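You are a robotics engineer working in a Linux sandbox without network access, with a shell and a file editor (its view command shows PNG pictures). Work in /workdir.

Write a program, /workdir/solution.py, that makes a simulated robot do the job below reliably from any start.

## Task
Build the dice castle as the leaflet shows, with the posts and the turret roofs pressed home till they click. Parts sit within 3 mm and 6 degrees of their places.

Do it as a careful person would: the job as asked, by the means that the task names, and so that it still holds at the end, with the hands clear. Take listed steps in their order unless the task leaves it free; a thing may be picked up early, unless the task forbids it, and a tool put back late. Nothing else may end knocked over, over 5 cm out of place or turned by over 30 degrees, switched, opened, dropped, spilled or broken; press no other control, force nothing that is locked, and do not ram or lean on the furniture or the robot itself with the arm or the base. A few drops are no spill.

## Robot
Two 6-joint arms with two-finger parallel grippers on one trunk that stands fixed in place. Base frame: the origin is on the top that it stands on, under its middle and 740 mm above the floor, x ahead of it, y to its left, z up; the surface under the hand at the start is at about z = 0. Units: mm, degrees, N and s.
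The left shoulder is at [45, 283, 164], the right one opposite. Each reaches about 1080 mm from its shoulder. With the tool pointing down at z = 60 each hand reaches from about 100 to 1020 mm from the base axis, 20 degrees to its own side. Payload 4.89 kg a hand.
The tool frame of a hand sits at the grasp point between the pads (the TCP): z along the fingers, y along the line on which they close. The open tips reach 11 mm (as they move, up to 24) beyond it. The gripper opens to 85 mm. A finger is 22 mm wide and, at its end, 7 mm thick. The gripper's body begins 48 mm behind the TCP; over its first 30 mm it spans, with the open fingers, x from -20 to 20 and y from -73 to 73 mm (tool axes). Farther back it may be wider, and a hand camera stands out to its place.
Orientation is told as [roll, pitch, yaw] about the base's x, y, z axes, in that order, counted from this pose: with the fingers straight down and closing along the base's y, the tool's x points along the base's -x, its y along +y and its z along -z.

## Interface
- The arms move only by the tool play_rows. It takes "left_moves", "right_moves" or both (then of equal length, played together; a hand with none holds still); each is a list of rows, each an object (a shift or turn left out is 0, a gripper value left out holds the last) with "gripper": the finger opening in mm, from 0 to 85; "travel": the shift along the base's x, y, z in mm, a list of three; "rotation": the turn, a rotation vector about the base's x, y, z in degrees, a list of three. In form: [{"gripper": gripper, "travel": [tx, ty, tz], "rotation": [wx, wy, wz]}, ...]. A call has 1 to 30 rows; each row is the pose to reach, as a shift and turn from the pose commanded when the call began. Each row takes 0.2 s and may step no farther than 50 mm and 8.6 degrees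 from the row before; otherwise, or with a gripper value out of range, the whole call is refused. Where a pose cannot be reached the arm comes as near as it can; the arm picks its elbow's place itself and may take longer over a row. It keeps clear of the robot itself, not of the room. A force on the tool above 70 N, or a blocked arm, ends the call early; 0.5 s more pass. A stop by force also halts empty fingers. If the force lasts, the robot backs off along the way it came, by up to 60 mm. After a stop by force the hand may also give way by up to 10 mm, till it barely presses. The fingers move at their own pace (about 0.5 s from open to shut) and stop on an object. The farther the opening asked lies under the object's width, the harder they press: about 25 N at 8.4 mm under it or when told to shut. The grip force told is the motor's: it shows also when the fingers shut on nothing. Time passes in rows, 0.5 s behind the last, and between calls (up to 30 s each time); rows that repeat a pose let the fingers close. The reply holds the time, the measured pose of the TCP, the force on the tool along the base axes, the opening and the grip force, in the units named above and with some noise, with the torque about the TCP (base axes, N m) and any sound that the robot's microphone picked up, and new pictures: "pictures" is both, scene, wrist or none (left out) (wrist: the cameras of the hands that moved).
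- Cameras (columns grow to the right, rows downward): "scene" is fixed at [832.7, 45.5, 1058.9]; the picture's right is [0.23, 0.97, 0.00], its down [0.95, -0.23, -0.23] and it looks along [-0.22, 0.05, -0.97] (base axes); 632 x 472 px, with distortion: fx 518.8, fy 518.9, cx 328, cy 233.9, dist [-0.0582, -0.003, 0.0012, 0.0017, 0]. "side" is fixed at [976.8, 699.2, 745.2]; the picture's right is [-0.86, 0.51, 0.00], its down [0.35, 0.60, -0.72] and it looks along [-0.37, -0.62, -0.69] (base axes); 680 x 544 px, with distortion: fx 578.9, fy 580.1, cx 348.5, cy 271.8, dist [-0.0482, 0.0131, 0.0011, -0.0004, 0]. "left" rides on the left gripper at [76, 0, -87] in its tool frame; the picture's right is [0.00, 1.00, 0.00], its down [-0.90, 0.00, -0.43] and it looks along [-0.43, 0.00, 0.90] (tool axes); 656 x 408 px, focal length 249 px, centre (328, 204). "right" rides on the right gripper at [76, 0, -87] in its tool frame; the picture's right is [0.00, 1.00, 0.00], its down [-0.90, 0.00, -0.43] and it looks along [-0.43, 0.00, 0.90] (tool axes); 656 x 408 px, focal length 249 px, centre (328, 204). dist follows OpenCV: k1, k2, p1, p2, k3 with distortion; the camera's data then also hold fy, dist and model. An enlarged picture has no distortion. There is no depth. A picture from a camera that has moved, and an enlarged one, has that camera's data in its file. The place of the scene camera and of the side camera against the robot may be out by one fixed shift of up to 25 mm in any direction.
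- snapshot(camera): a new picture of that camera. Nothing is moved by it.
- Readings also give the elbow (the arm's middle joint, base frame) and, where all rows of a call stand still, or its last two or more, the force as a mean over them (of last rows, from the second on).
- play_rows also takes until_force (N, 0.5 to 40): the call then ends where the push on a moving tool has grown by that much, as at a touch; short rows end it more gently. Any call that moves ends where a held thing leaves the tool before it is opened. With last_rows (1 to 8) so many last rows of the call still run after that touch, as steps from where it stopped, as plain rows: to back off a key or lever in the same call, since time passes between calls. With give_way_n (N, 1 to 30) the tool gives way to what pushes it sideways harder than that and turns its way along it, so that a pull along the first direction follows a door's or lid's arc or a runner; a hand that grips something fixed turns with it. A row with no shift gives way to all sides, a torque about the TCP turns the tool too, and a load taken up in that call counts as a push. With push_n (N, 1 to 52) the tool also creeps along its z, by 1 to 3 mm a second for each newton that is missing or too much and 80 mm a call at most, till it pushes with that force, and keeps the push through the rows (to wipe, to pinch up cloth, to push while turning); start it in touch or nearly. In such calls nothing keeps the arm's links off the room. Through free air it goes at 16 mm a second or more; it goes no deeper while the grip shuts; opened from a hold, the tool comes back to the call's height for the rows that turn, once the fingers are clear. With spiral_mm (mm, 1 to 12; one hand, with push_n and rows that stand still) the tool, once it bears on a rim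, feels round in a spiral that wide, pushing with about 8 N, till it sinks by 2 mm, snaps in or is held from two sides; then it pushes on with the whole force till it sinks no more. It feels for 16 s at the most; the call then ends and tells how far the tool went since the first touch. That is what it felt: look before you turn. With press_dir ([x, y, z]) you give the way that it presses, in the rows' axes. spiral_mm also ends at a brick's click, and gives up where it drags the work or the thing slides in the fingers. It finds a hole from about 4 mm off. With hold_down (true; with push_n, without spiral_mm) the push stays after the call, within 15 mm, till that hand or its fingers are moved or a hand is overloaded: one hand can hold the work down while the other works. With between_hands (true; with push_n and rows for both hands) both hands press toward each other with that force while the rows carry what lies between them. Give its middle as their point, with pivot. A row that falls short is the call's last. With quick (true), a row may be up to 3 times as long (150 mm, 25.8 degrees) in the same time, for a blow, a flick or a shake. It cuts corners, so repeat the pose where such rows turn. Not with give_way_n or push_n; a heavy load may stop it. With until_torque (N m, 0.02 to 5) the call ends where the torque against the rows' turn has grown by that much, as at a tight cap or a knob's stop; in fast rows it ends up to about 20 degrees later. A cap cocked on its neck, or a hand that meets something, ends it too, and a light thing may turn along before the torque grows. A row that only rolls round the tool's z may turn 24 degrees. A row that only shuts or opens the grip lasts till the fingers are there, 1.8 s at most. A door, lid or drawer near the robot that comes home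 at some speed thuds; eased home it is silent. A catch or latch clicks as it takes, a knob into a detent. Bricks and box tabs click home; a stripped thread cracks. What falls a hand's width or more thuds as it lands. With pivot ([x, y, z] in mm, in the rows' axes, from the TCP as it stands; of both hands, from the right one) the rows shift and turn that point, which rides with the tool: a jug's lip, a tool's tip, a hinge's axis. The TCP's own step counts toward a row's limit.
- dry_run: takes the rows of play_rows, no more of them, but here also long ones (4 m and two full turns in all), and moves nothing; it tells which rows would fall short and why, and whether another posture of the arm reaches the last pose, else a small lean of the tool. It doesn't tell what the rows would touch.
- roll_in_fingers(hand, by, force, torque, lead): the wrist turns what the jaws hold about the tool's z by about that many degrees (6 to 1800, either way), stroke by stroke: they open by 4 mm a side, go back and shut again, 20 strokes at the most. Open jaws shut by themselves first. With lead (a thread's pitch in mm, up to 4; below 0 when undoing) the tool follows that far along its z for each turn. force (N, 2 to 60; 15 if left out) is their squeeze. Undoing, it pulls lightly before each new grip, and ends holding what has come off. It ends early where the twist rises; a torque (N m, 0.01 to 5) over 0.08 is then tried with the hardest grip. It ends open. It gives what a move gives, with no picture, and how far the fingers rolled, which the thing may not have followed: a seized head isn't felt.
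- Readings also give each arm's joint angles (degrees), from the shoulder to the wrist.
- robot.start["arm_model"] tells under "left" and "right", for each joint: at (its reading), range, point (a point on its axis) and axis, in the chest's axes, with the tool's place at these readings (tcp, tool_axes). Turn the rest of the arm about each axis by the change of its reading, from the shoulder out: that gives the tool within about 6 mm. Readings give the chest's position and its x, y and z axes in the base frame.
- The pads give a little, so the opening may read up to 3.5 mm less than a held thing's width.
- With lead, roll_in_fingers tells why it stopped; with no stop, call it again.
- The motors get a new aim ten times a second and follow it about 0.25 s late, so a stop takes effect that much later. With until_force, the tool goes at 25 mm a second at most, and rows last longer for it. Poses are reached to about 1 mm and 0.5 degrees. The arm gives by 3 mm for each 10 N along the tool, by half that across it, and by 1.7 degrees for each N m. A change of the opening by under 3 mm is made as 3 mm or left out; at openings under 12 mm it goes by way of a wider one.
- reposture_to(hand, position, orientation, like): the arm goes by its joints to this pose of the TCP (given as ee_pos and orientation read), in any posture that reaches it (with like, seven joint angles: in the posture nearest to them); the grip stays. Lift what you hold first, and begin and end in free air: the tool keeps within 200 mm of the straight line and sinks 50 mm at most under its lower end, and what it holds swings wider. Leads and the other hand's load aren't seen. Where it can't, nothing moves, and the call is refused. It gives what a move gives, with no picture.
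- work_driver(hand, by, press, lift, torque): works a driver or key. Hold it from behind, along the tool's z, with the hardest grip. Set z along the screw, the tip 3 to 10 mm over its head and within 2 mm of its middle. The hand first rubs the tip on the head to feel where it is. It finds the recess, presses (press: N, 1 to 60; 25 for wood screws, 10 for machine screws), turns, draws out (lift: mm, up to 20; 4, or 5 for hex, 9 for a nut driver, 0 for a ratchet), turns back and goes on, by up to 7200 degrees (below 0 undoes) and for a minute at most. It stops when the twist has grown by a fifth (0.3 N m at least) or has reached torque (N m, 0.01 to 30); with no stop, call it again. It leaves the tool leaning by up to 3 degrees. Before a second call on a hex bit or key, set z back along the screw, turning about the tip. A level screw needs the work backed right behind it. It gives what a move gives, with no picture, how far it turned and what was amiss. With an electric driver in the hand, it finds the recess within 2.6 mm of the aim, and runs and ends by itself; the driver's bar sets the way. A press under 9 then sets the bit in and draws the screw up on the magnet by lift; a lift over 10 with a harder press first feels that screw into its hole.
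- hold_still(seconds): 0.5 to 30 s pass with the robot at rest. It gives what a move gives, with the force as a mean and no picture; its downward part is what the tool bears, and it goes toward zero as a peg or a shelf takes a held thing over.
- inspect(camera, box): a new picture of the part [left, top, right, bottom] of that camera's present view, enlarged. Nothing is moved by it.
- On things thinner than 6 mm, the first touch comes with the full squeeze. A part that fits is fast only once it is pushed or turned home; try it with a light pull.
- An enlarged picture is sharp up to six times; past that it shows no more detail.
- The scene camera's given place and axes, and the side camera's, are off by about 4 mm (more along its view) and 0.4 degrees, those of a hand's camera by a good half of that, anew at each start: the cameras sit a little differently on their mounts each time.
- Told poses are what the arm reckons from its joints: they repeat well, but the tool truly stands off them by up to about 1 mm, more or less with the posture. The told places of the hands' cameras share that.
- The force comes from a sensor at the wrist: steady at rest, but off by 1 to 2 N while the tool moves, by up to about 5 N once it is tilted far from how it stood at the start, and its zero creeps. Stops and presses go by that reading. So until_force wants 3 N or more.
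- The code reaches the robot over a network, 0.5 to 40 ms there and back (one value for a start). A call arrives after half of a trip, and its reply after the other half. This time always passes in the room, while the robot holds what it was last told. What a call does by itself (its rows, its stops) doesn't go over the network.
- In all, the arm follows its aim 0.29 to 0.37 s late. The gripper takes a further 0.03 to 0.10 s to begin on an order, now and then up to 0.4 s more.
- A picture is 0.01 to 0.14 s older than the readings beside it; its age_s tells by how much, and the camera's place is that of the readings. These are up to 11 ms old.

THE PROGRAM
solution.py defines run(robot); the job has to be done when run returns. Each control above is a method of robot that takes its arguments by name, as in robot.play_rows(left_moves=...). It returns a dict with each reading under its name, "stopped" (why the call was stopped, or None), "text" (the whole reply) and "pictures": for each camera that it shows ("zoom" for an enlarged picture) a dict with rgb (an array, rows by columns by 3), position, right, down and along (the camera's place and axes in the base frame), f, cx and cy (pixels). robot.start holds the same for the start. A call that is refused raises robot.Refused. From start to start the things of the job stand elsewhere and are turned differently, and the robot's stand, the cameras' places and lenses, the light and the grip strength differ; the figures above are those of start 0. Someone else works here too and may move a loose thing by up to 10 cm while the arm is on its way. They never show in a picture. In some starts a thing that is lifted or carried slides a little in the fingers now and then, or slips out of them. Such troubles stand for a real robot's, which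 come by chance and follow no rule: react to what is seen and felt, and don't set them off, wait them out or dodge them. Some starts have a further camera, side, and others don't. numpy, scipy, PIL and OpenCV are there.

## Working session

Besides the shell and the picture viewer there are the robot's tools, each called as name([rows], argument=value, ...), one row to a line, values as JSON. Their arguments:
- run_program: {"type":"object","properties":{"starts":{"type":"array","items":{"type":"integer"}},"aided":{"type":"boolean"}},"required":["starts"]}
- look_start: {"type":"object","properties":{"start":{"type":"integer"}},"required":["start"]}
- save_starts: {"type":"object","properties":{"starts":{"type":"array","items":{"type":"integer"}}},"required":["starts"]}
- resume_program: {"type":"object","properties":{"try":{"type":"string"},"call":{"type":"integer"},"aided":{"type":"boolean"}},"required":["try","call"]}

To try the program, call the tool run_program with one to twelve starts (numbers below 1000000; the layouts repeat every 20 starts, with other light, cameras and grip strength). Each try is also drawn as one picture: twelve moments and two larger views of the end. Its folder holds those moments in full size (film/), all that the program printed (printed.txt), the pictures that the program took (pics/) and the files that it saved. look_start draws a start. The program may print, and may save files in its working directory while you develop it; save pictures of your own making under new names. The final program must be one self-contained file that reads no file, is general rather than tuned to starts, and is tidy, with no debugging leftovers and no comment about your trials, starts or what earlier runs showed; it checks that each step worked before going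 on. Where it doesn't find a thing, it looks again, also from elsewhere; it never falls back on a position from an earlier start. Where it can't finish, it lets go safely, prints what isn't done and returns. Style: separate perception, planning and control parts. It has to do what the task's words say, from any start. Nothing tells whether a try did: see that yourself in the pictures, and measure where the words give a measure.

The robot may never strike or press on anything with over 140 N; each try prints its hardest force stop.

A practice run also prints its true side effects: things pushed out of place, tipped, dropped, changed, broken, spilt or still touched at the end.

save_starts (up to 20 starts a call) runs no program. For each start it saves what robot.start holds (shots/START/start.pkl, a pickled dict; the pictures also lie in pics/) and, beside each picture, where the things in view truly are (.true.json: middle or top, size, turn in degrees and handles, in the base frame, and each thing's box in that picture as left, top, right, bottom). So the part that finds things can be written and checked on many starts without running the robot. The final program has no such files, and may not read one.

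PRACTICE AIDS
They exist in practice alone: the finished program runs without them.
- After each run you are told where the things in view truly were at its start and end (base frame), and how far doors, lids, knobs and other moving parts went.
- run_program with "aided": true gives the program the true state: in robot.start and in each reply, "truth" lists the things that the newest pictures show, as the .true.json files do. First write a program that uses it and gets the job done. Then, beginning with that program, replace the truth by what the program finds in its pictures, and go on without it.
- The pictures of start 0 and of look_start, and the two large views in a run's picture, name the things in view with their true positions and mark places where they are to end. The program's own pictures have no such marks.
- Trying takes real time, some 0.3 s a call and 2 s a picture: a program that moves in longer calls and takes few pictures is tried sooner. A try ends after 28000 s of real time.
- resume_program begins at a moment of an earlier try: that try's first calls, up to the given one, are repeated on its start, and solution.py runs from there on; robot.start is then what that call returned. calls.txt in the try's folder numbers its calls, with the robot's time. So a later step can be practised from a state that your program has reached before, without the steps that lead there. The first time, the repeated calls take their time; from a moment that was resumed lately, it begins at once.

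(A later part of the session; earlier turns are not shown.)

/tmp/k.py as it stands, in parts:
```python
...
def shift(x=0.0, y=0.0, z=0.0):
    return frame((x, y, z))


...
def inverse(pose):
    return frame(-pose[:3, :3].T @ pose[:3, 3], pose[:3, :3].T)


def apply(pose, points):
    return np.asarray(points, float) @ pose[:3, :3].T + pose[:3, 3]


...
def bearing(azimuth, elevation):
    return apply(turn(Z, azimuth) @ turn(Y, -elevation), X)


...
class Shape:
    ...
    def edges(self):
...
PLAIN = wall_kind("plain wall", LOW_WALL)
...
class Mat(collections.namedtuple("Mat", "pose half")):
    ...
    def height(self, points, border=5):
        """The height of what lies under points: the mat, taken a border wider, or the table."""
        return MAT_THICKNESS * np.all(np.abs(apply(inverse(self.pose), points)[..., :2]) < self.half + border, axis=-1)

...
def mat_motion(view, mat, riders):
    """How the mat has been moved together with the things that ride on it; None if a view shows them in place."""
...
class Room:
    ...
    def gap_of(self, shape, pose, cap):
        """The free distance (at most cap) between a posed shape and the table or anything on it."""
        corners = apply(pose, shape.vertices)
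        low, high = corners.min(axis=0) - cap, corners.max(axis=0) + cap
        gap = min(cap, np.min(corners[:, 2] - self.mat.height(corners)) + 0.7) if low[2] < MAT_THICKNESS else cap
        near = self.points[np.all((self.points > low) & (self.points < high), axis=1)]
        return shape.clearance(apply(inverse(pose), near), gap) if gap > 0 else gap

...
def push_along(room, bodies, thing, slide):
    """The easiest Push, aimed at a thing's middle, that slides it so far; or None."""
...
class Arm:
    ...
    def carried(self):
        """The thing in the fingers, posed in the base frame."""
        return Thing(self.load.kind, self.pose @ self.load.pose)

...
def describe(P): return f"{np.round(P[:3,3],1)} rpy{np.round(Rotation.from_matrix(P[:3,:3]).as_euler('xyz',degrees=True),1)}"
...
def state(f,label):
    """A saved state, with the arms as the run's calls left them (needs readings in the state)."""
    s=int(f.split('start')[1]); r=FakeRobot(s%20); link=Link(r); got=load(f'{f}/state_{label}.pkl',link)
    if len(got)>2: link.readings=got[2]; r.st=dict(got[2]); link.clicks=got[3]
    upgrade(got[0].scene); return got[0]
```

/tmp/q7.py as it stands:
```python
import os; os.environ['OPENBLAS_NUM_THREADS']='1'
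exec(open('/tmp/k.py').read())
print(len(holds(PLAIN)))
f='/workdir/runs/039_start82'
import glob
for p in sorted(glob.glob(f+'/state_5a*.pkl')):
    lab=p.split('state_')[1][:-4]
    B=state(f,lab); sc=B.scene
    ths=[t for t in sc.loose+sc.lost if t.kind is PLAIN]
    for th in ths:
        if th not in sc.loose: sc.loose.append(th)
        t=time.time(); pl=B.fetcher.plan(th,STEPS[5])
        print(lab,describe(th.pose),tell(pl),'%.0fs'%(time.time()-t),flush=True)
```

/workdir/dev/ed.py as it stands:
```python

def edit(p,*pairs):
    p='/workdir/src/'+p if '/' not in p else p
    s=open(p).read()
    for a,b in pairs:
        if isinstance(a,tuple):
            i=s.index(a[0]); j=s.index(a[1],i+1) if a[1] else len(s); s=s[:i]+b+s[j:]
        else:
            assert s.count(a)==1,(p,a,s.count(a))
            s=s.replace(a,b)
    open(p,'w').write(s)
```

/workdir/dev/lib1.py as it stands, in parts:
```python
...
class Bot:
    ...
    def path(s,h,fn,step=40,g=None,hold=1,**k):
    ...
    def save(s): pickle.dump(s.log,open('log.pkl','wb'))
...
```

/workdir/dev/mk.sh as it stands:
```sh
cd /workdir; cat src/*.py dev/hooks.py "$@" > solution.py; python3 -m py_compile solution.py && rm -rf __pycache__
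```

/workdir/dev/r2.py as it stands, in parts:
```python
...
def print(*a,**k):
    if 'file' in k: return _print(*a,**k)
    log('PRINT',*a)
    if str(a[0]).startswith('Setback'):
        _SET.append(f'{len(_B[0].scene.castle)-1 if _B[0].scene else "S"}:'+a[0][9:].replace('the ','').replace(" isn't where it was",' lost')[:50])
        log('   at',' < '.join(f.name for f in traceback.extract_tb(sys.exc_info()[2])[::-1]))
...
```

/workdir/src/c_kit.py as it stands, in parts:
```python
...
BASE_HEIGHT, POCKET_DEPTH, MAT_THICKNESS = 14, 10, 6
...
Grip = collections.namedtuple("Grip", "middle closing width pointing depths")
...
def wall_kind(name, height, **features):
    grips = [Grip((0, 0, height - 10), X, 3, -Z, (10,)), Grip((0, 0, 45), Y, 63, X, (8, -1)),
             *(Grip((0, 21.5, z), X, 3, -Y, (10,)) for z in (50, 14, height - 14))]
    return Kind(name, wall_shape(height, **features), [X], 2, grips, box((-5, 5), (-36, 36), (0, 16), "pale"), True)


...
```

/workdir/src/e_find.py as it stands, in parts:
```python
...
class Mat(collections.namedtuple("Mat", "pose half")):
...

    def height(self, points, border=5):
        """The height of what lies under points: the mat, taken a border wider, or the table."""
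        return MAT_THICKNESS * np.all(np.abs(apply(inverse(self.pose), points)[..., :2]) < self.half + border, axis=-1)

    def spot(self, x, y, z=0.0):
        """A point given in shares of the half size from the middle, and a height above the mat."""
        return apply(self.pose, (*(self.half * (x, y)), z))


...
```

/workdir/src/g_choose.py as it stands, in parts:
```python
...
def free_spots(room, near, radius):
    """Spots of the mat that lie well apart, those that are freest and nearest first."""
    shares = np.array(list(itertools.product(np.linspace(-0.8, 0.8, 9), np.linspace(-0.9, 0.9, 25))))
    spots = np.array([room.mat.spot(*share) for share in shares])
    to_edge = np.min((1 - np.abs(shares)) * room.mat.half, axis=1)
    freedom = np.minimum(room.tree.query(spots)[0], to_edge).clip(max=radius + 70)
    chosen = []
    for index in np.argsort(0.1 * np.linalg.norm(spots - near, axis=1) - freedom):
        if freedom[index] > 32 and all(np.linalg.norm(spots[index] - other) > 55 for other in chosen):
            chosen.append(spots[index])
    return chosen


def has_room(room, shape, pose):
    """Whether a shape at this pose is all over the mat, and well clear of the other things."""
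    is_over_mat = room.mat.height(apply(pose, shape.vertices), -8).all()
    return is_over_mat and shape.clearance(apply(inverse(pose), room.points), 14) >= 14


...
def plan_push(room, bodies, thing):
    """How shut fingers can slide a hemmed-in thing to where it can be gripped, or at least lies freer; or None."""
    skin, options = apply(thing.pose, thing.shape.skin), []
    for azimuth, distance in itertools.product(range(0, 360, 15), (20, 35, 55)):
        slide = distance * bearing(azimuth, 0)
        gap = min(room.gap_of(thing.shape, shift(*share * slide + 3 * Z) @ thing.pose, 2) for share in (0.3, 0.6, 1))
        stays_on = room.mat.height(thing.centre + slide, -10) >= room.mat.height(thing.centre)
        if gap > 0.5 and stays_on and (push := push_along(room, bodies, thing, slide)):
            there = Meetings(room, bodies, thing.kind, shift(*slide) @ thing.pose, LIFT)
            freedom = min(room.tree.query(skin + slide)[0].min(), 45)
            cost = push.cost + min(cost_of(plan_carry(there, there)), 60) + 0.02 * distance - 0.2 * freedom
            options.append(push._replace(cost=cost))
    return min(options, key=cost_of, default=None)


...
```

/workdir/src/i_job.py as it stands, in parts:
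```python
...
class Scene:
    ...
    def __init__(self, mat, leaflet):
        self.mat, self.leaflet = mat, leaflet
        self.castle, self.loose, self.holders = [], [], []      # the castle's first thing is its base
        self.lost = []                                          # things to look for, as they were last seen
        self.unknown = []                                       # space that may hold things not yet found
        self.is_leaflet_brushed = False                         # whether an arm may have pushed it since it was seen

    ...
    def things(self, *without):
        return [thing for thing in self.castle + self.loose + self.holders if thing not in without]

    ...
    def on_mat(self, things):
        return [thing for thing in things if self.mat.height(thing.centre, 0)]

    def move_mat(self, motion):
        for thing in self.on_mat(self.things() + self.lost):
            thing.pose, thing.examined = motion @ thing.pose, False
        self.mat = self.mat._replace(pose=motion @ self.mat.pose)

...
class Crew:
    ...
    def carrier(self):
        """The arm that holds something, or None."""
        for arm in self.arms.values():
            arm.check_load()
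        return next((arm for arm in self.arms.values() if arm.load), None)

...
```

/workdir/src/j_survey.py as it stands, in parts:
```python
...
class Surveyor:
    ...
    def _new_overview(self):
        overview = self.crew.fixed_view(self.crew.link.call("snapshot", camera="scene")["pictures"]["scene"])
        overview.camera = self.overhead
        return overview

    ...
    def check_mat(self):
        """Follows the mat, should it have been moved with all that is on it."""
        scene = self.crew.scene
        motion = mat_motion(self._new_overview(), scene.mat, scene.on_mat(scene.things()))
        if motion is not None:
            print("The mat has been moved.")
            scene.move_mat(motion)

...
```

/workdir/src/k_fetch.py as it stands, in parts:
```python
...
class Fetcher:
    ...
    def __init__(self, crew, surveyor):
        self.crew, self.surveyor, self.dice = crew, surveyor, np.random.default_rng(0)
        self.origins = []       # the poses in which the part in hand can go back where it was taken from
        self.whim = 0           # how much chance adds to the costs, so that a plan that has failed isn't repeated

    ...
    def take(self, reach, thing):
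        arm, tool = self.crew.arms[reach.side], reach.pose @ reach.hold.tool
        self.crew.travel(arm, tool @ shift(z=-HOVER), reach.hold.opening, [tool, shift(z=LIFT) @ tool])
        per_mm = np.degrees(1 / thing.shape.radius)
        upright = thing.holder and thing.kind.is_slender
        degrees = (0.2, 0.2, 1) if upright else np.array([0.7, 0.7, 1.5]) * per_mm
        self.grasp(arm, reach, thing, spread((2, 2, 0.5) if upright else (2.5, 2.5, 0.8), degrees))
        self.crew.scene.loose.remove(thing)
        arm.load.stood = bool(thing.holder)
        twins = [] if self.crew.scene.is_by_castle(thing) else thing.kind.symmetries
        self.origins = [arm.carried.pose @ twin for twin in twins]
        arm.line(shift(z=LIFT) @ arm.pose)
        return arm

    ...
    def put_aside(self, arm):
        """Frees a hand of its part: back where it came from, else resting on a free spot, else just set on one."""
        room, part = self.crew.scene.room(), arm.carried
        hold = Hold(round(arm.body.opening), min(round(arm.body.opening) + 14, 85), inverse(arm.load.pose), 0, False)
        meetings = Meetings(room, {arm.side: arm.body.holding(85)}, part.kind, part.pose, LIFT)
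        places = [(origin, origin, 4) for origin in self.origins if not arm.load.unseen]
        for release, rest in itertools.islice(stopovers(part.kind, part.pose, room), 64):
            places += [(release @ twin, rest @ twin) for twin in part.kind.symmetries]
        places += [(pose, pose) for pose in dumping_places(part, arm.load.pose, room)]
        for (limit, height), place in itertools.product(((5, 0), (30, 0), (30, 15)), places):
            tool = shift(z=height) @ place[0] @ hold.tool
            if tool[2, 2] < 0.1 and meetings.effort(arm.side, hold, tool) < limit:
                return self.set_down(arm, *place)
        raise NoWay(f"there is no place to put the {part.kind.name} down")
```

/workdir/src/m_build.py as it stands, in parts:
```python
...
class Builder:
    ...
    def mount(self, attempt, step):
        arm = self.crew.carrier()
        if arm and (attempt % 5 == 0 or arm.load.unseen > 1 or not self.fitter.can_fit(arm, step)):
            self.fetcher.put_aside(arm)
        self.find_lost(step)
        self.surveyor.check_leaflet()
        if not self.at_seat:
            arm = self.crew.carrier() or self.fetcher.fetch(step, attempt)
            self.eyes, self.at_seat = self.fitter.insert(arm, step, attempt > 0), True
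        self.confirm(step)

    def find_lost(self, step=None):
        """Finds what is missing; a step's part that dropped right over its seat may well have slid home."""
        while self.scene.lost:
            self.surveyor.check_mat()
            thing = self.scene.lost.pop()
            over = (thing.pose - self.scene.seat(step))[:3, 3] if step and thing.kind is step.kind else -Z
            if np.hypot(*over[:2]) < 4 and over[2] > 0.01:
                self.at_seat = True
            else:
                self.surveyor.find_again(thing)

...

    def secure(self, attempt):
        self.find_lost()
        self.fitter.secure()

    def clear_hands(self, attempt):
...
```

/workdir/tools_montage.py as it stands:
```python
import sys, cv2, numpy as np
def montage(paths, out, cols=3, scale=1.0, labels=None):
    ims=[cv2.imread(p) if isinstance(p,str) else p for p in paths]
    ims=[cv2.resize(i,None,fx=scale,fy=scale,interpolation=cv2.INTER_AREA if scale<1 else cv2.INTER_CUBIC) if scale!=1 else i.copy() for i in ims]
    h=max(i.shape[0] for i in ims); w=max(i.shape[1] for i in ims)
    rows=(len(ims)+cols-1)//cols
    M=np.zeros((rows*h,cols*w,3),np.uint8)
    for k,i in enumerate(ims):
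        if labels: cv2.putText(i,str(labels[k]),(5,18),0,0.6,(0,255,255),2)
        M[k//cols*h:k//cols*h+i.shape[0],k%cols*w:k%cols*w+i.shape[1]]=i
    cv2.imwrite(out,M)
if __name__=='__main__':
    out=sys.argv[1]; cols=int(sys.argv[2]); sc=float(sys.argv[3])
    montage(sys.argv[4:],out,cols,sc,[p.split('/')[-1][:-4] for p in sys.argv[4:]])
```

```bash
cd /workdir; cat > /tmp/q8.py <<'EOF'
import os; os.environ['OPENBLAS_NUM_THREADS']='1'
exec(open('/tmp/k.py').read())
B=state('/workdir/runs/039_start82','5a7'); sc=B.scene
th=[t for t in sc.loose+sc.lost if t.kind is PLAIN][0]
room=sc.room(without=[th]); bodies={s:a.body for s,a in B.crew.arms.items()}
print('mat',describe(sc.mat.pose),sc.mat.half,'leaflet',describe(sc.leaflet.pose),'centre',th.centre)
for az in range(0,360,15):
    o=[]
    for d in(20,35,55):
        slide=d*bearing(az,0)
        gap=min(room.gap_of(th.shape,shift(*share*slide+3*Z)@th.pose,2) for share in(.3,.6,1))
        on=room.mat.height(th.centre+slide,-10)>=room.mat.height(th.centre)
        o.append('g' if gap<=.5 else 'off' if not on else 'OK' if push_along(room,bodies,th,slide) else 'hand')
    print(az,o,end='; ')
EOF
python3 /tmp/q8.py
```

```text
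mat [613.   34.5   6. ] rpy[0. 0. 0.] [159.  418.5] leaflet [357.7 105.5   0.5] rpy[-0.  -0.  15.1] centre [458.46642493 321.03767928   8.44118819]
0 ['g', 'g', 'g']; 15 ['g', 'g', 'g']; 30 ['g', 'g', 'g']; 45 ['g', 'g', 'g']; 60 ['g', 'g', 'g']; 75 ['g', 'g', 'g']; 90 ['off', 'off', 'off']; 105 ['off', 'off', 'off']; 120 ['off', 'off', 'off']; 135 ['off', 'off', 'off']; 150 ['off', 'off', 'off']; 165 ['off', 'off', 'off']; 180 ['off', 'off', 'off']; 195 ['off', 'off', 'off']; 210 ['off', 'off', 'off']; 225 ['off', 'off', 'off']; 240 ['off', 'off', 'off']; 255 ['off', 'off', 'off']; 270 ['off', 'off', 'off']; 285 ['g', 'g', 'g']; 300 ['g', 'g', 'g']; 315 ['g', 'g', 'g']; 330 ['g', 'g', 'g']; 345 ['g', 'g', 'g']; 
```

View /workdir/runs/039_start82/film.png

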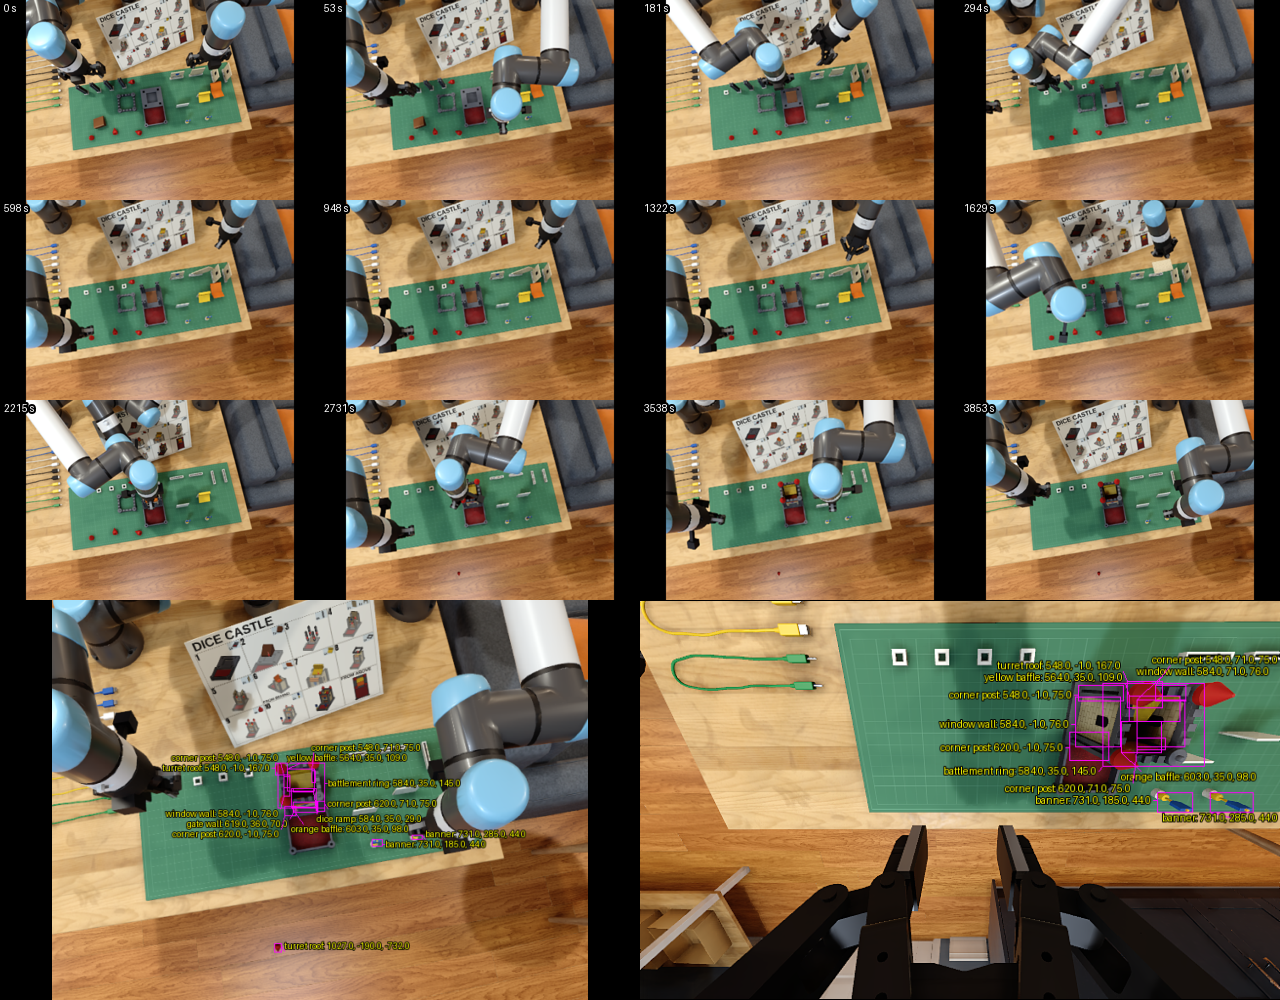

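```bash
cd /workdir; cat > /tmp/ed5.py <<'EOF'
exec(open('/workdir/dev/ed.py').read())
edit('c_kit.py',('''    grips = [Grip((0, 0, height - 10), X, 3, -Z, (10,)), Grip((0, 0, 45), Y, 63, X, (8, -1)),
''','''    grips = [Grip((0, 0, height - 10), X, 3, -Z, (10,)), *(Grip((0, 0, z), Y, 63, X, (8, -1)) for z in (45, 25, 65)),
'''))
edit('e_find.py',('''    def height(self, points, border=5):
        """The height of what lies under points: the mat, taken a border wider, or the table."""
        return MAT_THICKNESS * np.all(np.abs(apply(inverse(self.pose), points)[..., :2]) < self.half + border, axis=-1)
''','''    def margin(self, points):
        """How far points lie within the mat's edges."""
        return np.min(self.half - np.abs(apply(inverse(self.pose), points)[..., :2]), axis=-1)

    def height(self, points, border=5):
        """The height of what lies under points: the mat, taken a border wider, or the table."""
        return MAT_THICKNESS * (self.margin(points) > -border)
'''))
edit('g_choose.py',('''        stays_on = room.mat.height(thing.centre + slide, -10) >= room.mat.height(thing.centre)
''','''        stays_on = room.mat.margin(thing.centre + slide) > min(room.mat.margin(thing.centre) - 8, 10)
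        stays_on |= not room.mat.height(thing.centre)
'''),
('''    to_edge = np.min((1 - np.abs(shares)) * room.mat.half, axis=1)
    freedom = np.minimum(room.tree.query(spots)[0], to_edge).clip(max=radius + 70)
''','''    freedom = np.minimum(room.tree.query(spots)[0], room.mat.margin(spots)).clip(max=radius + 70)
'''),
('''    shares = np.array(list(itertools.product(np.linspace(-0.8, 0.8, 9), np.linspace(-0.9, 0.9, 25))))
    spots = np.array([room.mat.spot(*share) for share in shares])
''','''    spots = np.array([room.mat.spot(x, y) for x in np.linspace(-0.8, 0.8, 9) for y in np.linspace(-0.9, 0.9, 25)])
'''),
('''    is_over_mat = room.mat.height(apply(pose, shape.vertices), -8).all()
''','''    is_over_mat = room.mat.margin(apply(pose, shape.vertices)).min() > 8
'''))
edit('i_job.py',('if self.mat.height(thing.centre, 0)]','if self.mat.margin(thing.centre) > 0]'))
EOF
python3 /tmp/ed5.py; sh dev/build.sh; python3 /tmp/q7.py | tail -4; grep -n "mat.height" src/*.py
```

```text
5a6 [496.  373.9  56.4] rpy[ -93.2   -0.4 -176.7] 7.5 r18w3>>l0 4s
5a7 [461.  271.1   8.3] rpy[-67.2  89.6  25.8] 7.6 l15w63>>r0 3s
5a8 [461.1 270.8   8.3] rpy[-133.1   89.9  -40.4] 10.2 l0w63>>r0 3s
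5a9 [461.1 270.8   8.1] rpy[-115.    89.6  -22.2] 9.7 r0w63>>l0 4s
src/e_find.py:238:        return places[(margins > 0.7 * min(shape.radius, 50)) & (self.mat.height(centres) >= on_mat)][:10, :2]
src/f_plan.py:182:        gap = min(cap, np.min(corners[:, 2] - self.mat.height(corners)) + 0.7) if low[2] < MAT_THICKNESS else cap
src/g_choose.py:192:        stays_on |= not room.mat.height(thing.centre)
src/g_choose.py:204:    height = max(skin[:, 2].min(), room.mat.height(skin, 25).max()) + 1.5 + fingertip(0)
```

```bash
cd /workdir; echo /workdir/runs/039_start85/state_3a2.pkl > dev/resume.txt; sh dev/mk.sh dev/trace.py dev/r2.py
```

```text
(no output)
```

resume_program(try="039_start85", call=194, aided=true)

```text
start 85: the program ran to its end; ended at 863 s after 155 calls; force stops 0; side effects: none; picture: runs/040_start85/film.png
truly, at the start (base frame, mm): dice ramp middle [615.0, -265.0, 26.0], turned 90.0 degrees; battlement ring middle [591.0, -165.0, 19.0], turned 17.0 degrees; gate wall middle [501.0, 175.0, 56.0], turned 90.0 degrees; plain wall middle [501.0, 275.0, 56.0], turned 90.0 degrees; window wall middle [530.0, 359.0, 62.0], turned -180.0 degrees; window wall middle [530.0, 419.0, 62.0], turned -180.0 degrees; orange baffle middle [634.0, 175.0, 46.0], turned 90.0 degrees; yellow baffle middle [631.0, 285.0, 58.0], turned 90.0 degrees; banner middle [730.0, 185.0, 44.0], turned 90.0 degrees; banner middle [730.0, 285.0, 44.0], turned 90.0 degrees; corner post middle [500.0, -95.0, 71.0], turned 90.0 degrees; corner post middle [500.0, -160.0, 71.0], turned 90.0 degrees; corner post middle [500.0, -225.0, 71.0], turned 90.0 degrees; corner post middle [500.0, -290.0, 71.0], turned 90.0 degrees; turret roof middle [708.0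, -66.0, 14.0], turned -6.0 degrees; turret roof middle [410.0, -171.0, 8.0], turned -36.0 degrees
truly, at the end (base frame, mm): dice ramp middle [620.0, 100.0, 29.0], turned 91.0 degrees; battlement ring middle [635.0, -91.0, 19.0], turned 17.0 degrees; gate wall middle [529.0, 226.0, 56.0], turned 91.0 degrees; plain wall middle [527.0, 325.0, 56.0], turned 91.0 degrees; window wall middle [557.0, 408.0, 61.0], turned -179.0 degrees; window wall middle [556.0, 468.0, 61.0], turned -179.0 degrees; orange baffle middle [665.0, 232.0, 46.0], turned 91.0 degrees; yellow baffle middle [660.0, 340.0, 58.0], turned 91.0 degrees; banner middle [761.0, 241.0, 44.0], turned 81.0 degrees; banner middle [759.0, 341.0, 44.0], turned 94.0 degrees; corner post middle [584.0, 63.0, 75.0], turned 90.0 degrees; corner post middle [583.0, 135.0, 75.0], turned 91.0 degrees; corner post middle [446.0, -198.0, 12.0], turned 63.0 degrees; corner post middle [605.0, -232.0, 14.0], turned 25.0 degrees; turret roof middle [752.0, 3.0, 14.0], turned 27.0 degrees; turret roof middle [421.0, -137.0, 8.0], turned 48.0 degrees
GAVE UP ['3:base lost', '3:base lost', '3:base lost', '3:base lost', '3:base lost', '3:base lost', '3:base lost', '3:base lost', '3:base lost', '3:base lost', '3:base lost', '3:base lost', '3:base lost', '3:base lost', '3:base lost', '3:base lost', '3:base lost', '3:base lost', '3:base lost', '3:base lost']
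```

```bash
cd /workdir; head -30 runs/040_start85/log.txt | cut -c1-200; ls runs/040_start85/pics | head
```

```text
[  164] STEP 3 post
[  176]   #197 t507.1 l {'until_force': 4} pos[501.5, -226.4, 129.8] F[-0.1, 0.1, 0.5] w16.0 stopped in row 23 (left hand): TOUCH 
[  179]   #200 tNone r {'camera': 'scene'} posNone FNone wNone taken 
[  181]    fit1 <genexpr> base v1 sup0.06 d[ 0.5  0.7 -0.  -0.   0.  -0.1] sd[2.8 2.7 0.3 0.  0.  0.5]
[  182]    fit2 <genexpr> base v1 sup0.46 d[ 1.4 -4.1 -0.  -0.   0.   0.1] sd[1.2 1.  0.3 0.  0.  0.2]
[  182] PRINT The mat has been moved.
[  194]    fit3 _find_castle base v3 sup0.32 d[-0.  -0.1  0.1  0.  -0.   0.1] sd[0.3 0.3 0.4 0.2 0.2 0.2]
[  194] PRINT Setback: the base isn't where it was
[  194]    at _find_castle < find_again < find_lost < mount < _mount < persist
[  194] STATE 3a1 call 207 t 530.8
[  195]   #208 tNone r {'camera': 'scene'} posNone FNone wNone taken 
[  203]    fit4 _find_castle base v3 sup0.29 d[-0.1  0.   0.3  0.  -0.  -0.1] sd[0.3 0.3 0.4 0.2 0.2 0.2]
[  203] PRINT Setback: the base isn't where it was
[  203]    at _find_castle < find_again < find_lost < mount < _mount < persist
[  203] STATE 3a2 call 214 t 543.4
[  204]   #215 tNone r {'camera': 'scene'} posNone FNone wNone taken 
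[  215]    fit5 _find_castle base v3 sup0.30 d[-0.3  0.2  0.1 -0.  -0.  -0.2] sd[0.3 0.3 0.4 0.2 0.2 0.2]
[  215] PRINT Setback: the base isn't where it was
[  215]    at _find_castle < find_again < find_lost < mount < _mount < persist
[  215] STATE 3a3 call 222 t 563.5
[  216]   #223 tNone r {'camera': 'scene'} posNone FNone wNone taken 
[  226]    fit6 _find_castle base v3 sup0.26 d[-0.  -0.1  0.3  0.  -0.   0. ] sd[0.3 0.3 0.4 0.2 0.2 0.3]
[  226] PRINT Setback: the base isn't where it was
[  226]    at _find_castle < find_again < find_lost < mount < _mount < persist
[  226] STATE 3a4 call 229 t 579.9
[  227]   #230 tNone r {'camera': 'scene'} posNone FNone wNone taken 
[  236]    fit7 _find_castle base v3 sup0.26 d[ 0.  -0.  -0.2  0.   0.   0.2] sd[0.3 0.3 0.4 0.2 0.2 0.2]
[  236] PRINT Setback: the base isn't where it was
[  236]    at _find_castle < find_again < find_lost < mount < _mount < persist
[  236] STATE 3a5 call 236 t 596.0
229_zoom.json
229_zoom.png
236_scene.json
236_scene.png
238_zoom.json
238_zoom.png
240_zoom.json
240_zoom.png
243_zoom.json
243_zoom.png
```

```bash
cd /workdir; cat > /tmp/ed6.py <<'EOF'
exec(open('/workdir/dev/ed.py').read())
edit('i_job.py',('''        for thing in self.on_mat(self.things() + self.lost):
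            thing.pose, thing.examined = motion @ thing.pose, False
''','''        for thing in self.on_mat({*self.things(), *self.lost}):
            thing.pose, thing.examined = motion @ thing.pose, False
        self.origins = []
'''),
('''        self.is_leaflet_brushed = False ''','''        self.origins = []                                       # where the part in hand can go back to, as poses
        self.is_leaflet_brushed = False '''))
edit('k_fetch.py',('''        self.origins = []       # the poses in which the part in hand can go back where it was taken from
''',''),
('        self.origins = [arm.carried.pose','        self.crew.scene.origins = [arm.carried.pose'),
('''        self.origins = []
        raise''','''        self.crew.scene.origins = []
        raise'''),
('for origin in self.origins if','for origin in self.crew.scene.origins if'))
edit('m_build.py',('''            self.surveyor.check_mat()
            thing = self.scene.lost.pop()
''','''            thing = self.scene.lost.pop()
'''),
('''        arm = self.crew.carrier()
        if arm and (attempt % 5''','''        self.surveyor.check_mat()
        arm = self.crew.carrier()
        if arm and (attempt % 5'''),
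('''    def secure(self, attempt):
        self.find_lost()
''','''    def secure(self, attempt):
        self.surveyor.check_mat()
        self.find_lost()
'''))
edit('j_survey.py',('''        """Follows the mat, should it have been moved with all that is on it."""
        scene = self.crew.scene
        motion = mat_motion(self._new_overview(), scene.mat, scene.on_mat(scene.things()))
''','''        """Where something is missing, the whole mat may have been moved with all that is on it."""
        scene = self.crew.scene
        motion = mat_motion(self._new_overview(), scene.mat, scene.on_mat(scene.things())) if scene.lost else None
'''))
EOF
python3 /tmp/ed6.py; grep -n "def upgrade" -A8 dev/*.py; sed -i 's/^        B.fitter.__dict__.setdefault(.silent.,0)/&; B.scene.__dict__.setdefault("origins",B.fetcher.__dict__.get("origins",[]))/' dev/trace.py; sh dev/mk.sh dev/trace.py dev/r2.py
```

```text
dev/dbg2.py:83:def upgrade(sc):
dev/dbg2.py-84-    for t in sc.loose:
dev/dbg2.py-85-        if t.__dict__.get('stands'): t.holder=Thing(STAND,t.pose,t.kind.holder)
dev/dbg2.py-86-def advance(B,n):
dev/dbg2.py-87-    sc=B.scene
dev/dbg2.py-88-    for step in STEPS[:n]:
dev/dbg2.py-89-        c=[t for t in sc.loose if t.kind is step.kind]
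dev/dbg2.py-90-        if step.kind is not STEPS[n].kind: sc.loose.remove(c[0])
dev/dbg2.py-91-        sc.castle.append(Thing(step.kind,sc.seat(step)))
```

resume_program(try="039_start85", call=194, aided=true)

```text
start 85: the program ran to its end; ended at 2518 s after 703 calls; force stops 0; side effects: tower side1 on the floor; picture: runs/041_start85/film.png
truly, at the start (base frame, mm): dice ramp middle [615.0, -265.0, 26.0], turned 90.0 degrees; battlement ring middle [591.0, -165.0, 19.0], turned 17.0 degrees; gate wall middle [501.0, 175.0, 56.0], turned 90.0 degrees; plain wall middle [501.0, 275.0, 56.0], turned 90.0 degrees; window wall middle [530.0, 359.0, 62.0], turned -180.0 degrees; window wall middle [530.0, 419.0, 62.0], turned -180.0 degrees; orange baffle middle [634.0, 175.0, 46.0], turned 90.0 degrees; yellow baffle middle [631.0, 285.0, 58.0], turned 90.0 degrees; banner middle [730.0, 185.0, 44.0], turned 90.0 degrees; banner middle [730.0, 285.0, 44.0], turned 90.0 degrees; corner post middle [500.0, -95.0, 71.0], turned 90.0 degrees; corner post middle [500.0, -160.0, 71.0], turned 90.0 degrees; corner post middle [500.0, -225.0, 71.0], turned 90.0 degrees; corner post middle [500.0, -290.0, 71.0], turned 90.0 degrees; turret roof middle [708.0, -66.0, 14.0], turned -6.0 degrees; turret roof middle [410.0, -171.0, 8.0], turned -36.0 degrees
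truly, at the end (base frame, mm): dice ramp middle [620.0, 99.0, 29.0], turned 90.0 degrees; battlement ring middle [635.0, -91.0, 19.0], turned 17.0 degrees; gate wall middle [655.0, 100.0, 70.0], turned 90.0 degrees; plain wall middle [584.0, 99.0, 70.0], turned 91.0 degrees; window wall middle [620.0, 63.0, 76.0], turned -180.0 degrees; window wall middle [518.0, 601.0, -738.0], turned 169.0 degrees; orange baffle middle [665.0, 232.0, 46.0], turned 91.0 degrees; yellow baffle middle [660.0, 340.0, 58.0], turned 91.0 degrees; banner middle [761.0, 241.0, 44.0], turned 81.0 degrees; banner middle [759.0, 341.0, 44.0], turned 94.0 degrees; corner post middle [584.0, 63.0, 75.0], turned 90.0 degrees; corner post middle [583.0, 135.0, 75.0], turned 91.0 degrees; corner post middle [656.0, 63.0, 75.0], turned 1.0 degrees; corner post middle [655.0, 135.0, 75.0], turned -90.0 degrees; turret roof middle [753.0, 3.0, 14.0], turned 27.0 degrees; turret roof middle [410.0, -171.0, 8.0], turned -36.0 degrees
GAVE UP ['7:window wall lost', '7:window wall lost', '7:left arm was stopped: stopped in row 3 (left hand)', '7:window wall lost', '7:window wall lost', '7:window wall lost', '7:window wall lost', '8:no window wall is seen', '8:no window wall is seen', '8:no window wall is seen', '8:no window wall is seen', '8:no window wall is seen', '8:no window wall is seen', '8:no window wall is seen', '8:no window wall is seen', '8:no window wall is seen', '8:no window wall is seen', '8:no window wall is seen', '8:no window wall is seen', '8:no window wall is seen', '8:no window wall is seen', '8:no window wall is seen', '8:no window wall is seen', '8:no window wall is seen', '8:no window wall is seen', '8:no window wall is seen', '8:no window wall is seen']
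```

```bash
cd /workdir; grep -E "STEP|PRINT|plan " runs/041_start85/log.txt | cut -c1-150 | head -18;  sed -n '/STEP 7/,$p' runs/041_start85/log.txt | grep -v -E "saved|STATE|genexpr" | cut -c1-220 | head -44
```

```text
[    0] STEP 3 post
[    4] PRINT The mat has been moved.
[   53]   plan post [707.  382.9  14.5] rpy[-40.9  89.8  48.9] truth-model [-0.2  0.1 -0.6] tilt 90 turn None 2.7 l45w16>l45
[   88] STEP 4 post
[  118]   plan post [ 582.9 -180.9   14.4] rpy[ -89.5   88.5 -156.2] truth-model [ 0.4 -0.6 -0.4] tilt 90 turn None 4.8 r1w16>>l0
[  173] STEP 5 plain wall
[  174]   plan plain wall [529.  325.8   6. ] rpy[-0.   0.   1.2] truth-model [-2.  -0.8  0. ] tilt 4 turn None 0.0 l0w3>l0
[  199] STEP 6 gate wall
[  199]   plan gate wall [530.8 226.9   6. ] rpy[-0.   0.   0.7] truth-model [-1.8 -0.9  0. ] tilt 4 turn None 0.0 l0w3>l0
[  228] STEP 7 window wall
[  229]   plan window wall [555.5 472.5   6. ] rpy[ 0.   0.  91.2] truth-model [ 0.5 -4.5 -0.5] tilt 4 turn None 0.0 l0w3>l0
[  238] PRINT Setback: the window wall isn't where it was
[  258]   plan window wall [557.2 411.5   6. ] rpy[ 0.   0.  91.4] truth-model [-0.2 -3.5 -0.5] tilt 4 turn None NONE
[  281]   plan window wall [581.8 421.2   6.6] rpy[ 0.2 -6.3 91.1] truth-model [-0.1 -0.2 -0.7] tilt 6 turn None 7.0 l84w63>>r0
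[  290] PRINT Setback: the window wall isn't where it was
[  292] PRINT Setback: the left arm was stopped: stopped in row 3 (left hand): the arm was blocked; the commanded pose is now the measured one
[  292]   plan window wall [557.2 411.5   6. ] rpy[ 0.   0.  91.4] truth-model [-0.2 -3.5 -0.5] tilt 4 turn None 0.5 l0w3>l0
[  303] PRINT Setback: the window wall isn't where it was
[  228] STEP 7 window wall
[  229]   plan window wall [555.5 472.5   6. ] rpy[ 0.   0.  91.2] truth-model [ 0.5 -4.5 -0.5] tilt 4 turn None 0.0 l0w3>l0
[  231]    fit61 grasp ? v1 sup0.60 d[ 1.2 -1.6  0.   0.   0.   0.2] sd[0.1 0.  0.5 0.2 0.2 0.1]
[  232]   #350 t844.9 l {'until_force': 5} pos[556.7, 471.4, 121.2] F[-0.9, -0.6, -0.3] w28.0  
[  238]   #354 t854.6 l {} pos[617.6, 335.7, 287.8] F[-0.6, 0.1, -1.3] w0.0 heard: thud / stopped in row 11 (left hand): the held thing left the tool 
[  238] PRINT Setback: the window wall isn't where it was
[  238]    at check_load < play < follow < travel < insert < mount < _mount < persist
[  238]   #355 tNone r {'camera': 'scene'} posNone FNone wNone taken 
[  255]   search window wall 3 views -> [581.9 421.2   6.7] rpy[ 0.1 -6.5 90.9] tilt 7 s0.76 truth-model [-0.   0.1 -0.9] tilt 6 turn None (9s)
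[  258]   plan window wall [557.2 411.5   6. ] rpy[ 0.   0.  91.4] truth-model [-0.2 -3.5 -0.5] tilt 4 turn None NONE
[  277]   search window wall 3 views -> [581.8 421.2   6.6] rpy[ 0.2 -6.3 91.1] tilt 6 s0.73 truth-model [-0.1 -0.2 -0.7] tilt 6 turn None (7s)
[  281]   plan window wall [581.8 421.2   6.6] rpy[ 0.2 -6.3 91.1] truth-model [-0.1 -0.2 -0.7] tilt 6 turn None 7.0 l84w63>>r0
[  287]   #370 t915.9 l {} pos[582.2, 489.9, 65.3] F[-0.2, 0.3, 1.2] w77.6 the left wrist leant on something, up to 50 N / hardest press of base, trunk or arm so far: 50 N 
[  288]    fit64 grasp window wall v1 sup0.78 d[ 0.1  0.3  0.3  0.  -0.1  0.7] sd[0.1 0.4 0.1 0.4 0.2 0.7]
[  288]   #372 t917.4 l {} pos[580.8, 485.0, 58.2] F[4.2, 13.3, 18.6] w77.6 the left wrist leant on something, up to 60 N / hardest press of base, trunk or arm so far: 58 N 
[  289]   #373 t918.3 l {'until_force': 5} pos[580.7, 484.5, 58.1] F[-0.6, 0.3, 0.9] w77.6 hardest press of base, trunk or arm so far: 58 N / stopped in row 2 (left hand): TOUCH 
[  289]   #374 t919.5 l {} pos[581.2, 488.3, 58.2] F[-0.1, -0.6, 1.0] w77.6 hardest press of base, trunk or arm so far: 58 N 
[  289]   #375 t920.6 l {} pos[581.2, 488.4, 58.3] F[-0.2, -1.0, 1.1] w77.6 hardest press of base, trunk or arm so far: 58 N 
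[  290]   #376 t921.9 l {} pos[582.5, 489.8, 65.3] F[-0.6, 1.2, 0.2] w77.6 the left wrist leant on something, up to 61 N / hardest press of base, trunk or arm so far: 61 N 
[  290] PRINT Setback: the window wall isn't where it was
[  290]    at grasp < take < fetch < mount < _mount < persist
[  291]   #377 tNone r {'camera': 'scene'} posNone FNone wNone taken 
[  292]   #378 t923.3 l {} pos[579.4, 489.3, 71.5] F[-0.4, 0.3, 0.3] w77.6 the left wrist leant on something, up to 65 N / hardest press of base, trunk or arm so far: 65 N / stops so far: 1 / stopped in row 3 (left hand)
[  292] PRINT Setback: the left arm was stopped: stopped in row 3 (left hand): the arm was blocked; the commanded pose is now the measured one
[  292]    at play < follow < travel < aim < look_round < _views_round < search_near < find_again < find_lost < mount < _mount < persist
[  292]   plan window wall [557.2 411.5   6. ] rpy[ 0.   0.  91.4] truth-model [-0.2 -3.5 -0.5] tilt 4 turn None 0.5 l0w3>l0
[  294]   #379 t929.5 l {} pos[557.0, 411.7, 176.6] F[-0.8, -0.1, -0.8] w28.4 hardest press of base, trunk or arm so far: 65 N / stops so far: 1 
[  295]    fit65 grasp ? v1 sup0.47 d[ 0.9 -0.6  0.   0.   0.   0.2] sd[0.1 0.1 0.5 0.2 0.2 0.2]
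[  295]   #381 t930.8 l {} pos[558.1, 411.0, 164.3] F[-0.6, -0.5, 0.2] w28.4 hardest press of base, trunk or arm so far: 65 N / stops so far: 1 
[  296]   #382 t934.0 l {'until_force': 5} pos[557.9, 410.8, 121.4] F[-0.8, -0.4, -0.2] w28.4 hardest press of base, trunk or arm so far: 65 N / stops so far: 1 
[  301]   #383 t939.8 l {} pos[558.1, 411.8, 121.5] F[-0.8, 2.6, -0.4] w6.9 hardest press of base, trunk or arm so far: 65 N / stops so far: 1 
[  302]   #384 t941.1 l {} pos[558.3, 410.5, 121.5] F[-1.1, -0.2, -0.7] w27.6 hardest press of base, trunk or arm so far: 65 N / stops so far: 1 
[  303]   #385 t942.6 l {} pos[557.9, 410.9, 176.7] F[-0.6, 0.6, -0.4] w27.6 hardest press of base, trunk or arm so far: 65 N / stops so far: 1 
[  303] PRINT Setback: the window wall isn't where it was
[  303]    at grasp < take < fetch < mount < _mount < persist
[  303]   #386 tNone r {'camera': 'scene'} posNone FNone wNone taken 
[  305]   #387 t946.3 l {} pos[475.5, 539.4, 304.3] F[-0.4, 0.1, -1.3] w27.6 hardest press of base, trunk or arm so far: 65 N / stops so far: 1 
[  307]   #389 t951.0 l {} pos[487.9, 276.8, 304.7] F[0.1, 0.0, 0.0] w27.6 hardest press of base, trunk or arm so far: 65 N / stops so far: 1 
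[  309]   #391 t954.9 l {} pos[709.4, 438.6, 303.4] F[-0.1, -0.5, -0.5] w27.6 hardest press of base, trunk or arm so far: 65 N / stops so far: 1 
[  320]   search window wall 3 views -> [582.4 419.6   6.6] rpy[-0.2 -3.2 91.2] tilt 3 s0.68 truth-model [-0.3 -0.4 -1. ] tilt 3 turn None (10s)
[  324]   #393 t968.8 l {} pos[656.0, 439.7, 256.3] F[-0.4, 0.1, -0.3] w27.6 hardest press of base, trunk or arm so far: 65 N / stops so far: 1 
[  325]   #394 t973.1 l {} pos[545.0, 417.6, 172.0] F[-0.9, -0.5, 0.1] w27.6 hardest press of base, trunk or arm so far: 65 N / stops so far: 1 
[  327]   #396 t977.8 l {} pos[600.3, 383.2, 172.4] F[-0.6, -0.2, 0.1] w27.6 hardest press of base, trunk or arm so far: 65 N / stops so far: 1 
[  330]   #398 t982.9 l {} pos[578.2, 469.1, 184.0] F[0.0, 0.4, 0.2] w27.6 hardest press of base, trunk or arm so far: 65 N / stops so far: 1 
```

```bash
cd /workdir; sed -n '/STEP 7/,$p' runs/041_start85/log.txt | grep -v -E "saved|STATE|genexpr" | sed 's/hardest press of base, trunk or arm so far: 65 N . stops so far: 1//' | cut -c1-200 | sed -n '45,100p' | grep -E "search|plan|PRINT|heard|leant|fit|TOUCH|STEP"; ls runs/041_start85/pics | grep scene.png | head; python3 - <<'EOF'
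from PIL import Image
a=Image.open('/workdir/runs/041_start85/pics/000_side.png') if __import__('os').path.exists('/workdir/runs/041_start85/pics/000_side.png') else Image.open('/workdir/runs/039_start85/pics/000_side.png')
import glob
b=Image.open(sorted(glob.glob('/workdir/runs/041_start85/pics/*_scene.png'))[-1])
print(sorted(glob.glob('/workdir/runs/041_start85/pics/*_scene.png'))[:8])
EOF
```

```text
[  339]   search window wall 3 views -> [582.3 418.7   6.3] rpy[-0.  -2.8 92.2] tilt 3 s0.63 truth-model [-0.4 -0.  -0.7] tilt 3 turn None (8s)
[  339]   plan window wall [582.3 418.7   6.3] rpy[-0.  -2.8 92.2] truth-model [-0.4 -0.  -0.7] tilt 3 turn None 0.2 l3w3>l0
[  345]    fit68 grasp window wall v1 sup0.82 d[-0.3  0.1  0.2  0.4  0.  -1.2] sd[0.5 0.1 0.6 0.1 0.3 0.1]
[  354] PRINT Setback: the window wall isn't where it was
[  374]   search window wall 3 views -> None (11s)
[  420]   search window wall 8 views -> [582.8 418.4   6.6] rpy[-0.4 -1.3 91.2] tilt 1 s0.59 truth-model [-0.5 -0.1 -0.1] tilt 2 turn None (25s)
[  443]   search window wall 3 views -> [557.8 411.3   7. ] rpy[-0.1 -0.  90.9] tilt 0 s0.67 truth-model [-0.7 -0.3 -0.5] tilt 0 turn None (9s)
[  461]   search window wall 3 views -> [556.4 407.2   7.8] rpy[ 0.6  2.5 91. ] tilt 3 s0.57 truth-model [ 0.1  1.3 -1.2] tilt 0 turn None (8s)
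[  461]   plan window wall [556.4 407.2   7.8] rpy[ 0.6  2.5 91. ] truth-model [ 0.1  1.3 -1.2] tilt 0 turn None 0.7 l16w3>l15
[  466]    fit73 grasp window wall v1 sup0.51 d[-0.2 -1.2 -0.3  0.2  0.1  0.2] sd[0.6 0.5 0.5 0.6 0.6 0.1]
[  478] PRINT Setback: the window wall isn't where it was
[  494]   search window wall 3 views -> [583.1 415.7   6.2] rpy[-0.4 -0.1 91.9] tilt 0 s0.64 truth-model [-0.7  1.5  0.3] tilt 2 turn None (8s)
[  494]   plan window wall [583.1 415.7   6. ] rpy[-0.  -0.  91.9] truth-model [-1.1  1.3  0.5] tilt 2 turn None 1.8 l0w3>l0
231_scene.png
401_scene.png
424_scene.png
433_scene.png
456_scene.png
505_scene.png
521_scene.png
['/workdir/runs/041_start85/pics/231_scene.png', '/workdir/runs/041_start85/pics/401_scene.png', '/workdir/runs/041_start85/pics/424_scene.png', '/workdir/runs/041_start85/pics/433_scene.png', '/workdir/runs/041_start85/pics/456_scene.png', '/workdir/runs/041_start85/pics/505_scene.png', '/workdir/runs/041_start85/pics/521_scene.png']
```

```bash
cd /workdir; sed -n '/STEP 7/,$p' runs/041_start85/log.txt | grep -v -E "saved|STATE|genexpr" | sed 's/hardest press of base, trunk or arm so far: 65 N . stops so far: 1//' | cut -c1-200 | sed -n '/\[  339\]/,/STEP 8/p' | grep -E "PRINT|heard|leant|fit|TOUCH|STEP|w[0-9]\.[0-9]|  at" | head -40; python3 - <<'EOF'
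from PIL import Image
ims=[Image.open(f'/workdir/runs/{p}').convert('RGB') for p in ('041_start85/pics/424_scene.png','039_start85/pics/000_side.png')]
W=sum(i.width for i in ims); m=Image.new('RGB',(W,max(i.height for i in ims))); x=0
for i in ims: m.paste(i,(x,0)); x+=i.width
m.save('/tmp/m.png')
EOF
```

```text
[  345]    fit68 grasp window wall v1 sup0.82 d[-0.3  0.1  0.2  0.4  0.  -1.2] sd[0.5 0.1 0.6 0.1 0.3 0.1]
[  353]   #405 t1008.9 l {} pos[582.4, 412.0, 122.0] F[0.5, -2.1, -1.1] w7.1  
[  354] PRINT Setback: the window wall isn't where it was
[  354]    at grasp < take < fetch < mount < _mount < persist
[  466]    fit73 grasp window wall v1 sup0.51 d[-0.2 -1.2 -0.3  0.2  0.1  0.2] sd[0.6 0.5 0.5 0.6 0.6 0.1]
[  475]   #452 t1170.0 l {} pos[561.1, 412.7, 122.8] F[-0.3, 5.4, 1.0] w7.1  
[  478] PRINT Setback: the window wall isn't where it was
[  478]    at grasp < take < fetch < mount < _mount < persist
[  499]    fit75 grasp ? v1 sup0.50 d[ 0.9 -0.8  0.   0.   0.  -0.4] sd[0.3 0.1 0.5 0.2 0.2 0.2]
[  507]   #468 t1215.3 l {} pos[584.7, 414.8, 121.3] F[0.3, 1.0, -1.2] w6.9  
[  509] PRINT Setback: the window wall isn't where it was
[  509]    at grasp < take < fetch < mount < _mount < persist
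[  511]   #472 t1221.5 l {} pos[459.4, 327.7, 304.8] F[-0.3, -0.4, -0.8] w27.6 heard: thud, thud, thud, thud /  
[  519]    fit77 grasp ? v1 sup0.83 d[ 1.  -3.5  0.   0.   0.  -0.3] sd[0.1 0.  0.5 0.2 0.2 0.1]
[  522]   #483 t1243.7 l {} pos[561.8, 408.1, 120.6] F[-0.7, 2.1, 0.3] w3.6  
[  523]   #484 t1245.0 l {} pos[561.4, 407.7, 145.7] F[-0.4, -0.7, -0.1] w3.2  
[  526]   #485 t1249.2 l {} pos[624.2, 62.6, 278.8] F[-0.4, -0.2, 0.1] w3.2  
[  530]    fit78 castle_views base v2 sup0.75 d[-0.2 -0.5  0.8  0.1  0.1 -0. ] sd[0.1 0.2 0.3 0.1 0.1 0.1]
[  530]    fit79 castle_views post v1 sup0.79 d[-0.  -0.2 -0.1  0.   0.1  0. ] sd[0.2 0.2 0.6 0.2 0.2 0.1]
[  530]    fit80 castle_views post v1 sup0.72 d[-0.1  0.2  0.1  0.  -0.   0. ] sd[0.2 0.6 0.4 0.2 0.2 0.2]
[  530]    fit81 sight_load window wall v2 sup0.72 d[-0.  -0.   0.2 -1.  -0.3 -0. ] sd[0.2 0.1 0.2 0.1 0.2 0.1]
[  531]   #489 t1256.3 l {} pos[624.2, 63.1, 257.9] F[-0.1, -0.2, 0.0] w3.2  
[  533]    fit82 castle_views base v2 sup0.79 d[ 0.1 -0.3  0.4 -0.   0.  -0. ] sd[0.1 0.2 0.2 0.1 0.1 0.1]
[  533]    fit83 castle_views post v1 sup0.78 d[-0.1 -0.2  0.2  0.   0.   0. ] sd[0.2 0.2 0.6 0.2 0.1 0.1]
[  533]    fit84 castle_views post v1 sup0.78 d[-0.1  0.2  0.1  0.  -0.   0.1] sd[0.2 0.5 0.3 0.2 0.2 0.2]
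[  533]    fit85 sight_load window wall v2 sup0.74 d[-0.1 -0.6 -0.1  0.3  0.   0.7] sd[0.2 0.1 0.2 0.2 0.1 0.1]
[  544]   #492 t1266.9 l {'until_force': 6} pos[623.8, 62.5, 134.6] F[0.0, 0.3, 1.2] w3.2 heard: pop /  / stopped in row 30 (left hand): TOUCH 
[  548]    fit86 castle_views base v2 sup0.73 d[-0.1 -0.6  0.8  0.   0.  -0.2] sd[0.1 0.1 0.2 0.1 0.1 0.1]
[  548]    fit87 castle_views post v1 sup0.81 d[ 0.2 -0.2 -0.1  0.   0.   0.1] sd[0.1 0.1 0.3 0.1 0.1 0.1]
[  548]    fit88 castle_views post v1 sup0.81 d[-0.2  0.4 -0.  -0.   0.1  0.1] sd[0.1 0.4 0.3 0.2 0.1 0.1]
[  548]    fit89 <lambda> window wall v2 sup0.77 d[-0.3  0.2  0.2 -0.4 -0.  -0.5] sd[0.1 0.1 0.1 0.1 0.2 0.1]
[  550]   #498 t1276.6 l {} pos[655.3, 135.8, 198.9] F[-0.1, -0.9, -0.6] w0.0  
[  551]   #499 t1277.8 l {} pos[655.7, 135.5, 174.3] F[-0.1, 0.4, -0.2] w0.0  
[  552]   #500 t1280.7 l {'until_force': 3} pos[654.9, 135.1, 163.7] F[-0.8, -0.5, 1.0] w0.0  / stopped in row 12 (left hand): TOUCH 
[  554]   #501 t1282.6 l {} pos[654.9, 135.0, 163.3] F[-1.5, 0.2, 15.2] w0.0  
[  556]   #502 t1284.2 l {} pos[654.8, 135.1, 163.2] F[-0.3, -0.3, 23.3] w0.0  
[  558]   #503 t1285.9 l {} pos[655.1, 135.2, 167.1] F[0.0, 0.2, -0.1] w0.0  
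[  558]   #504 t1287.2 l {} pos[656.2, 135.2, 174.2] F[-0.2, 0.4, -1.0] w0.0  
[  559]   #505 t1288.7 l {} pos[655.6, 63.3, 199.3] F[0.1, 0.3, -0.5] w0.0  
[  559]   #506 t1290.0 l {} pos[655.7, 63.6, 174.4] F[-0.5, -0.6, 0.2] w0.0  
```

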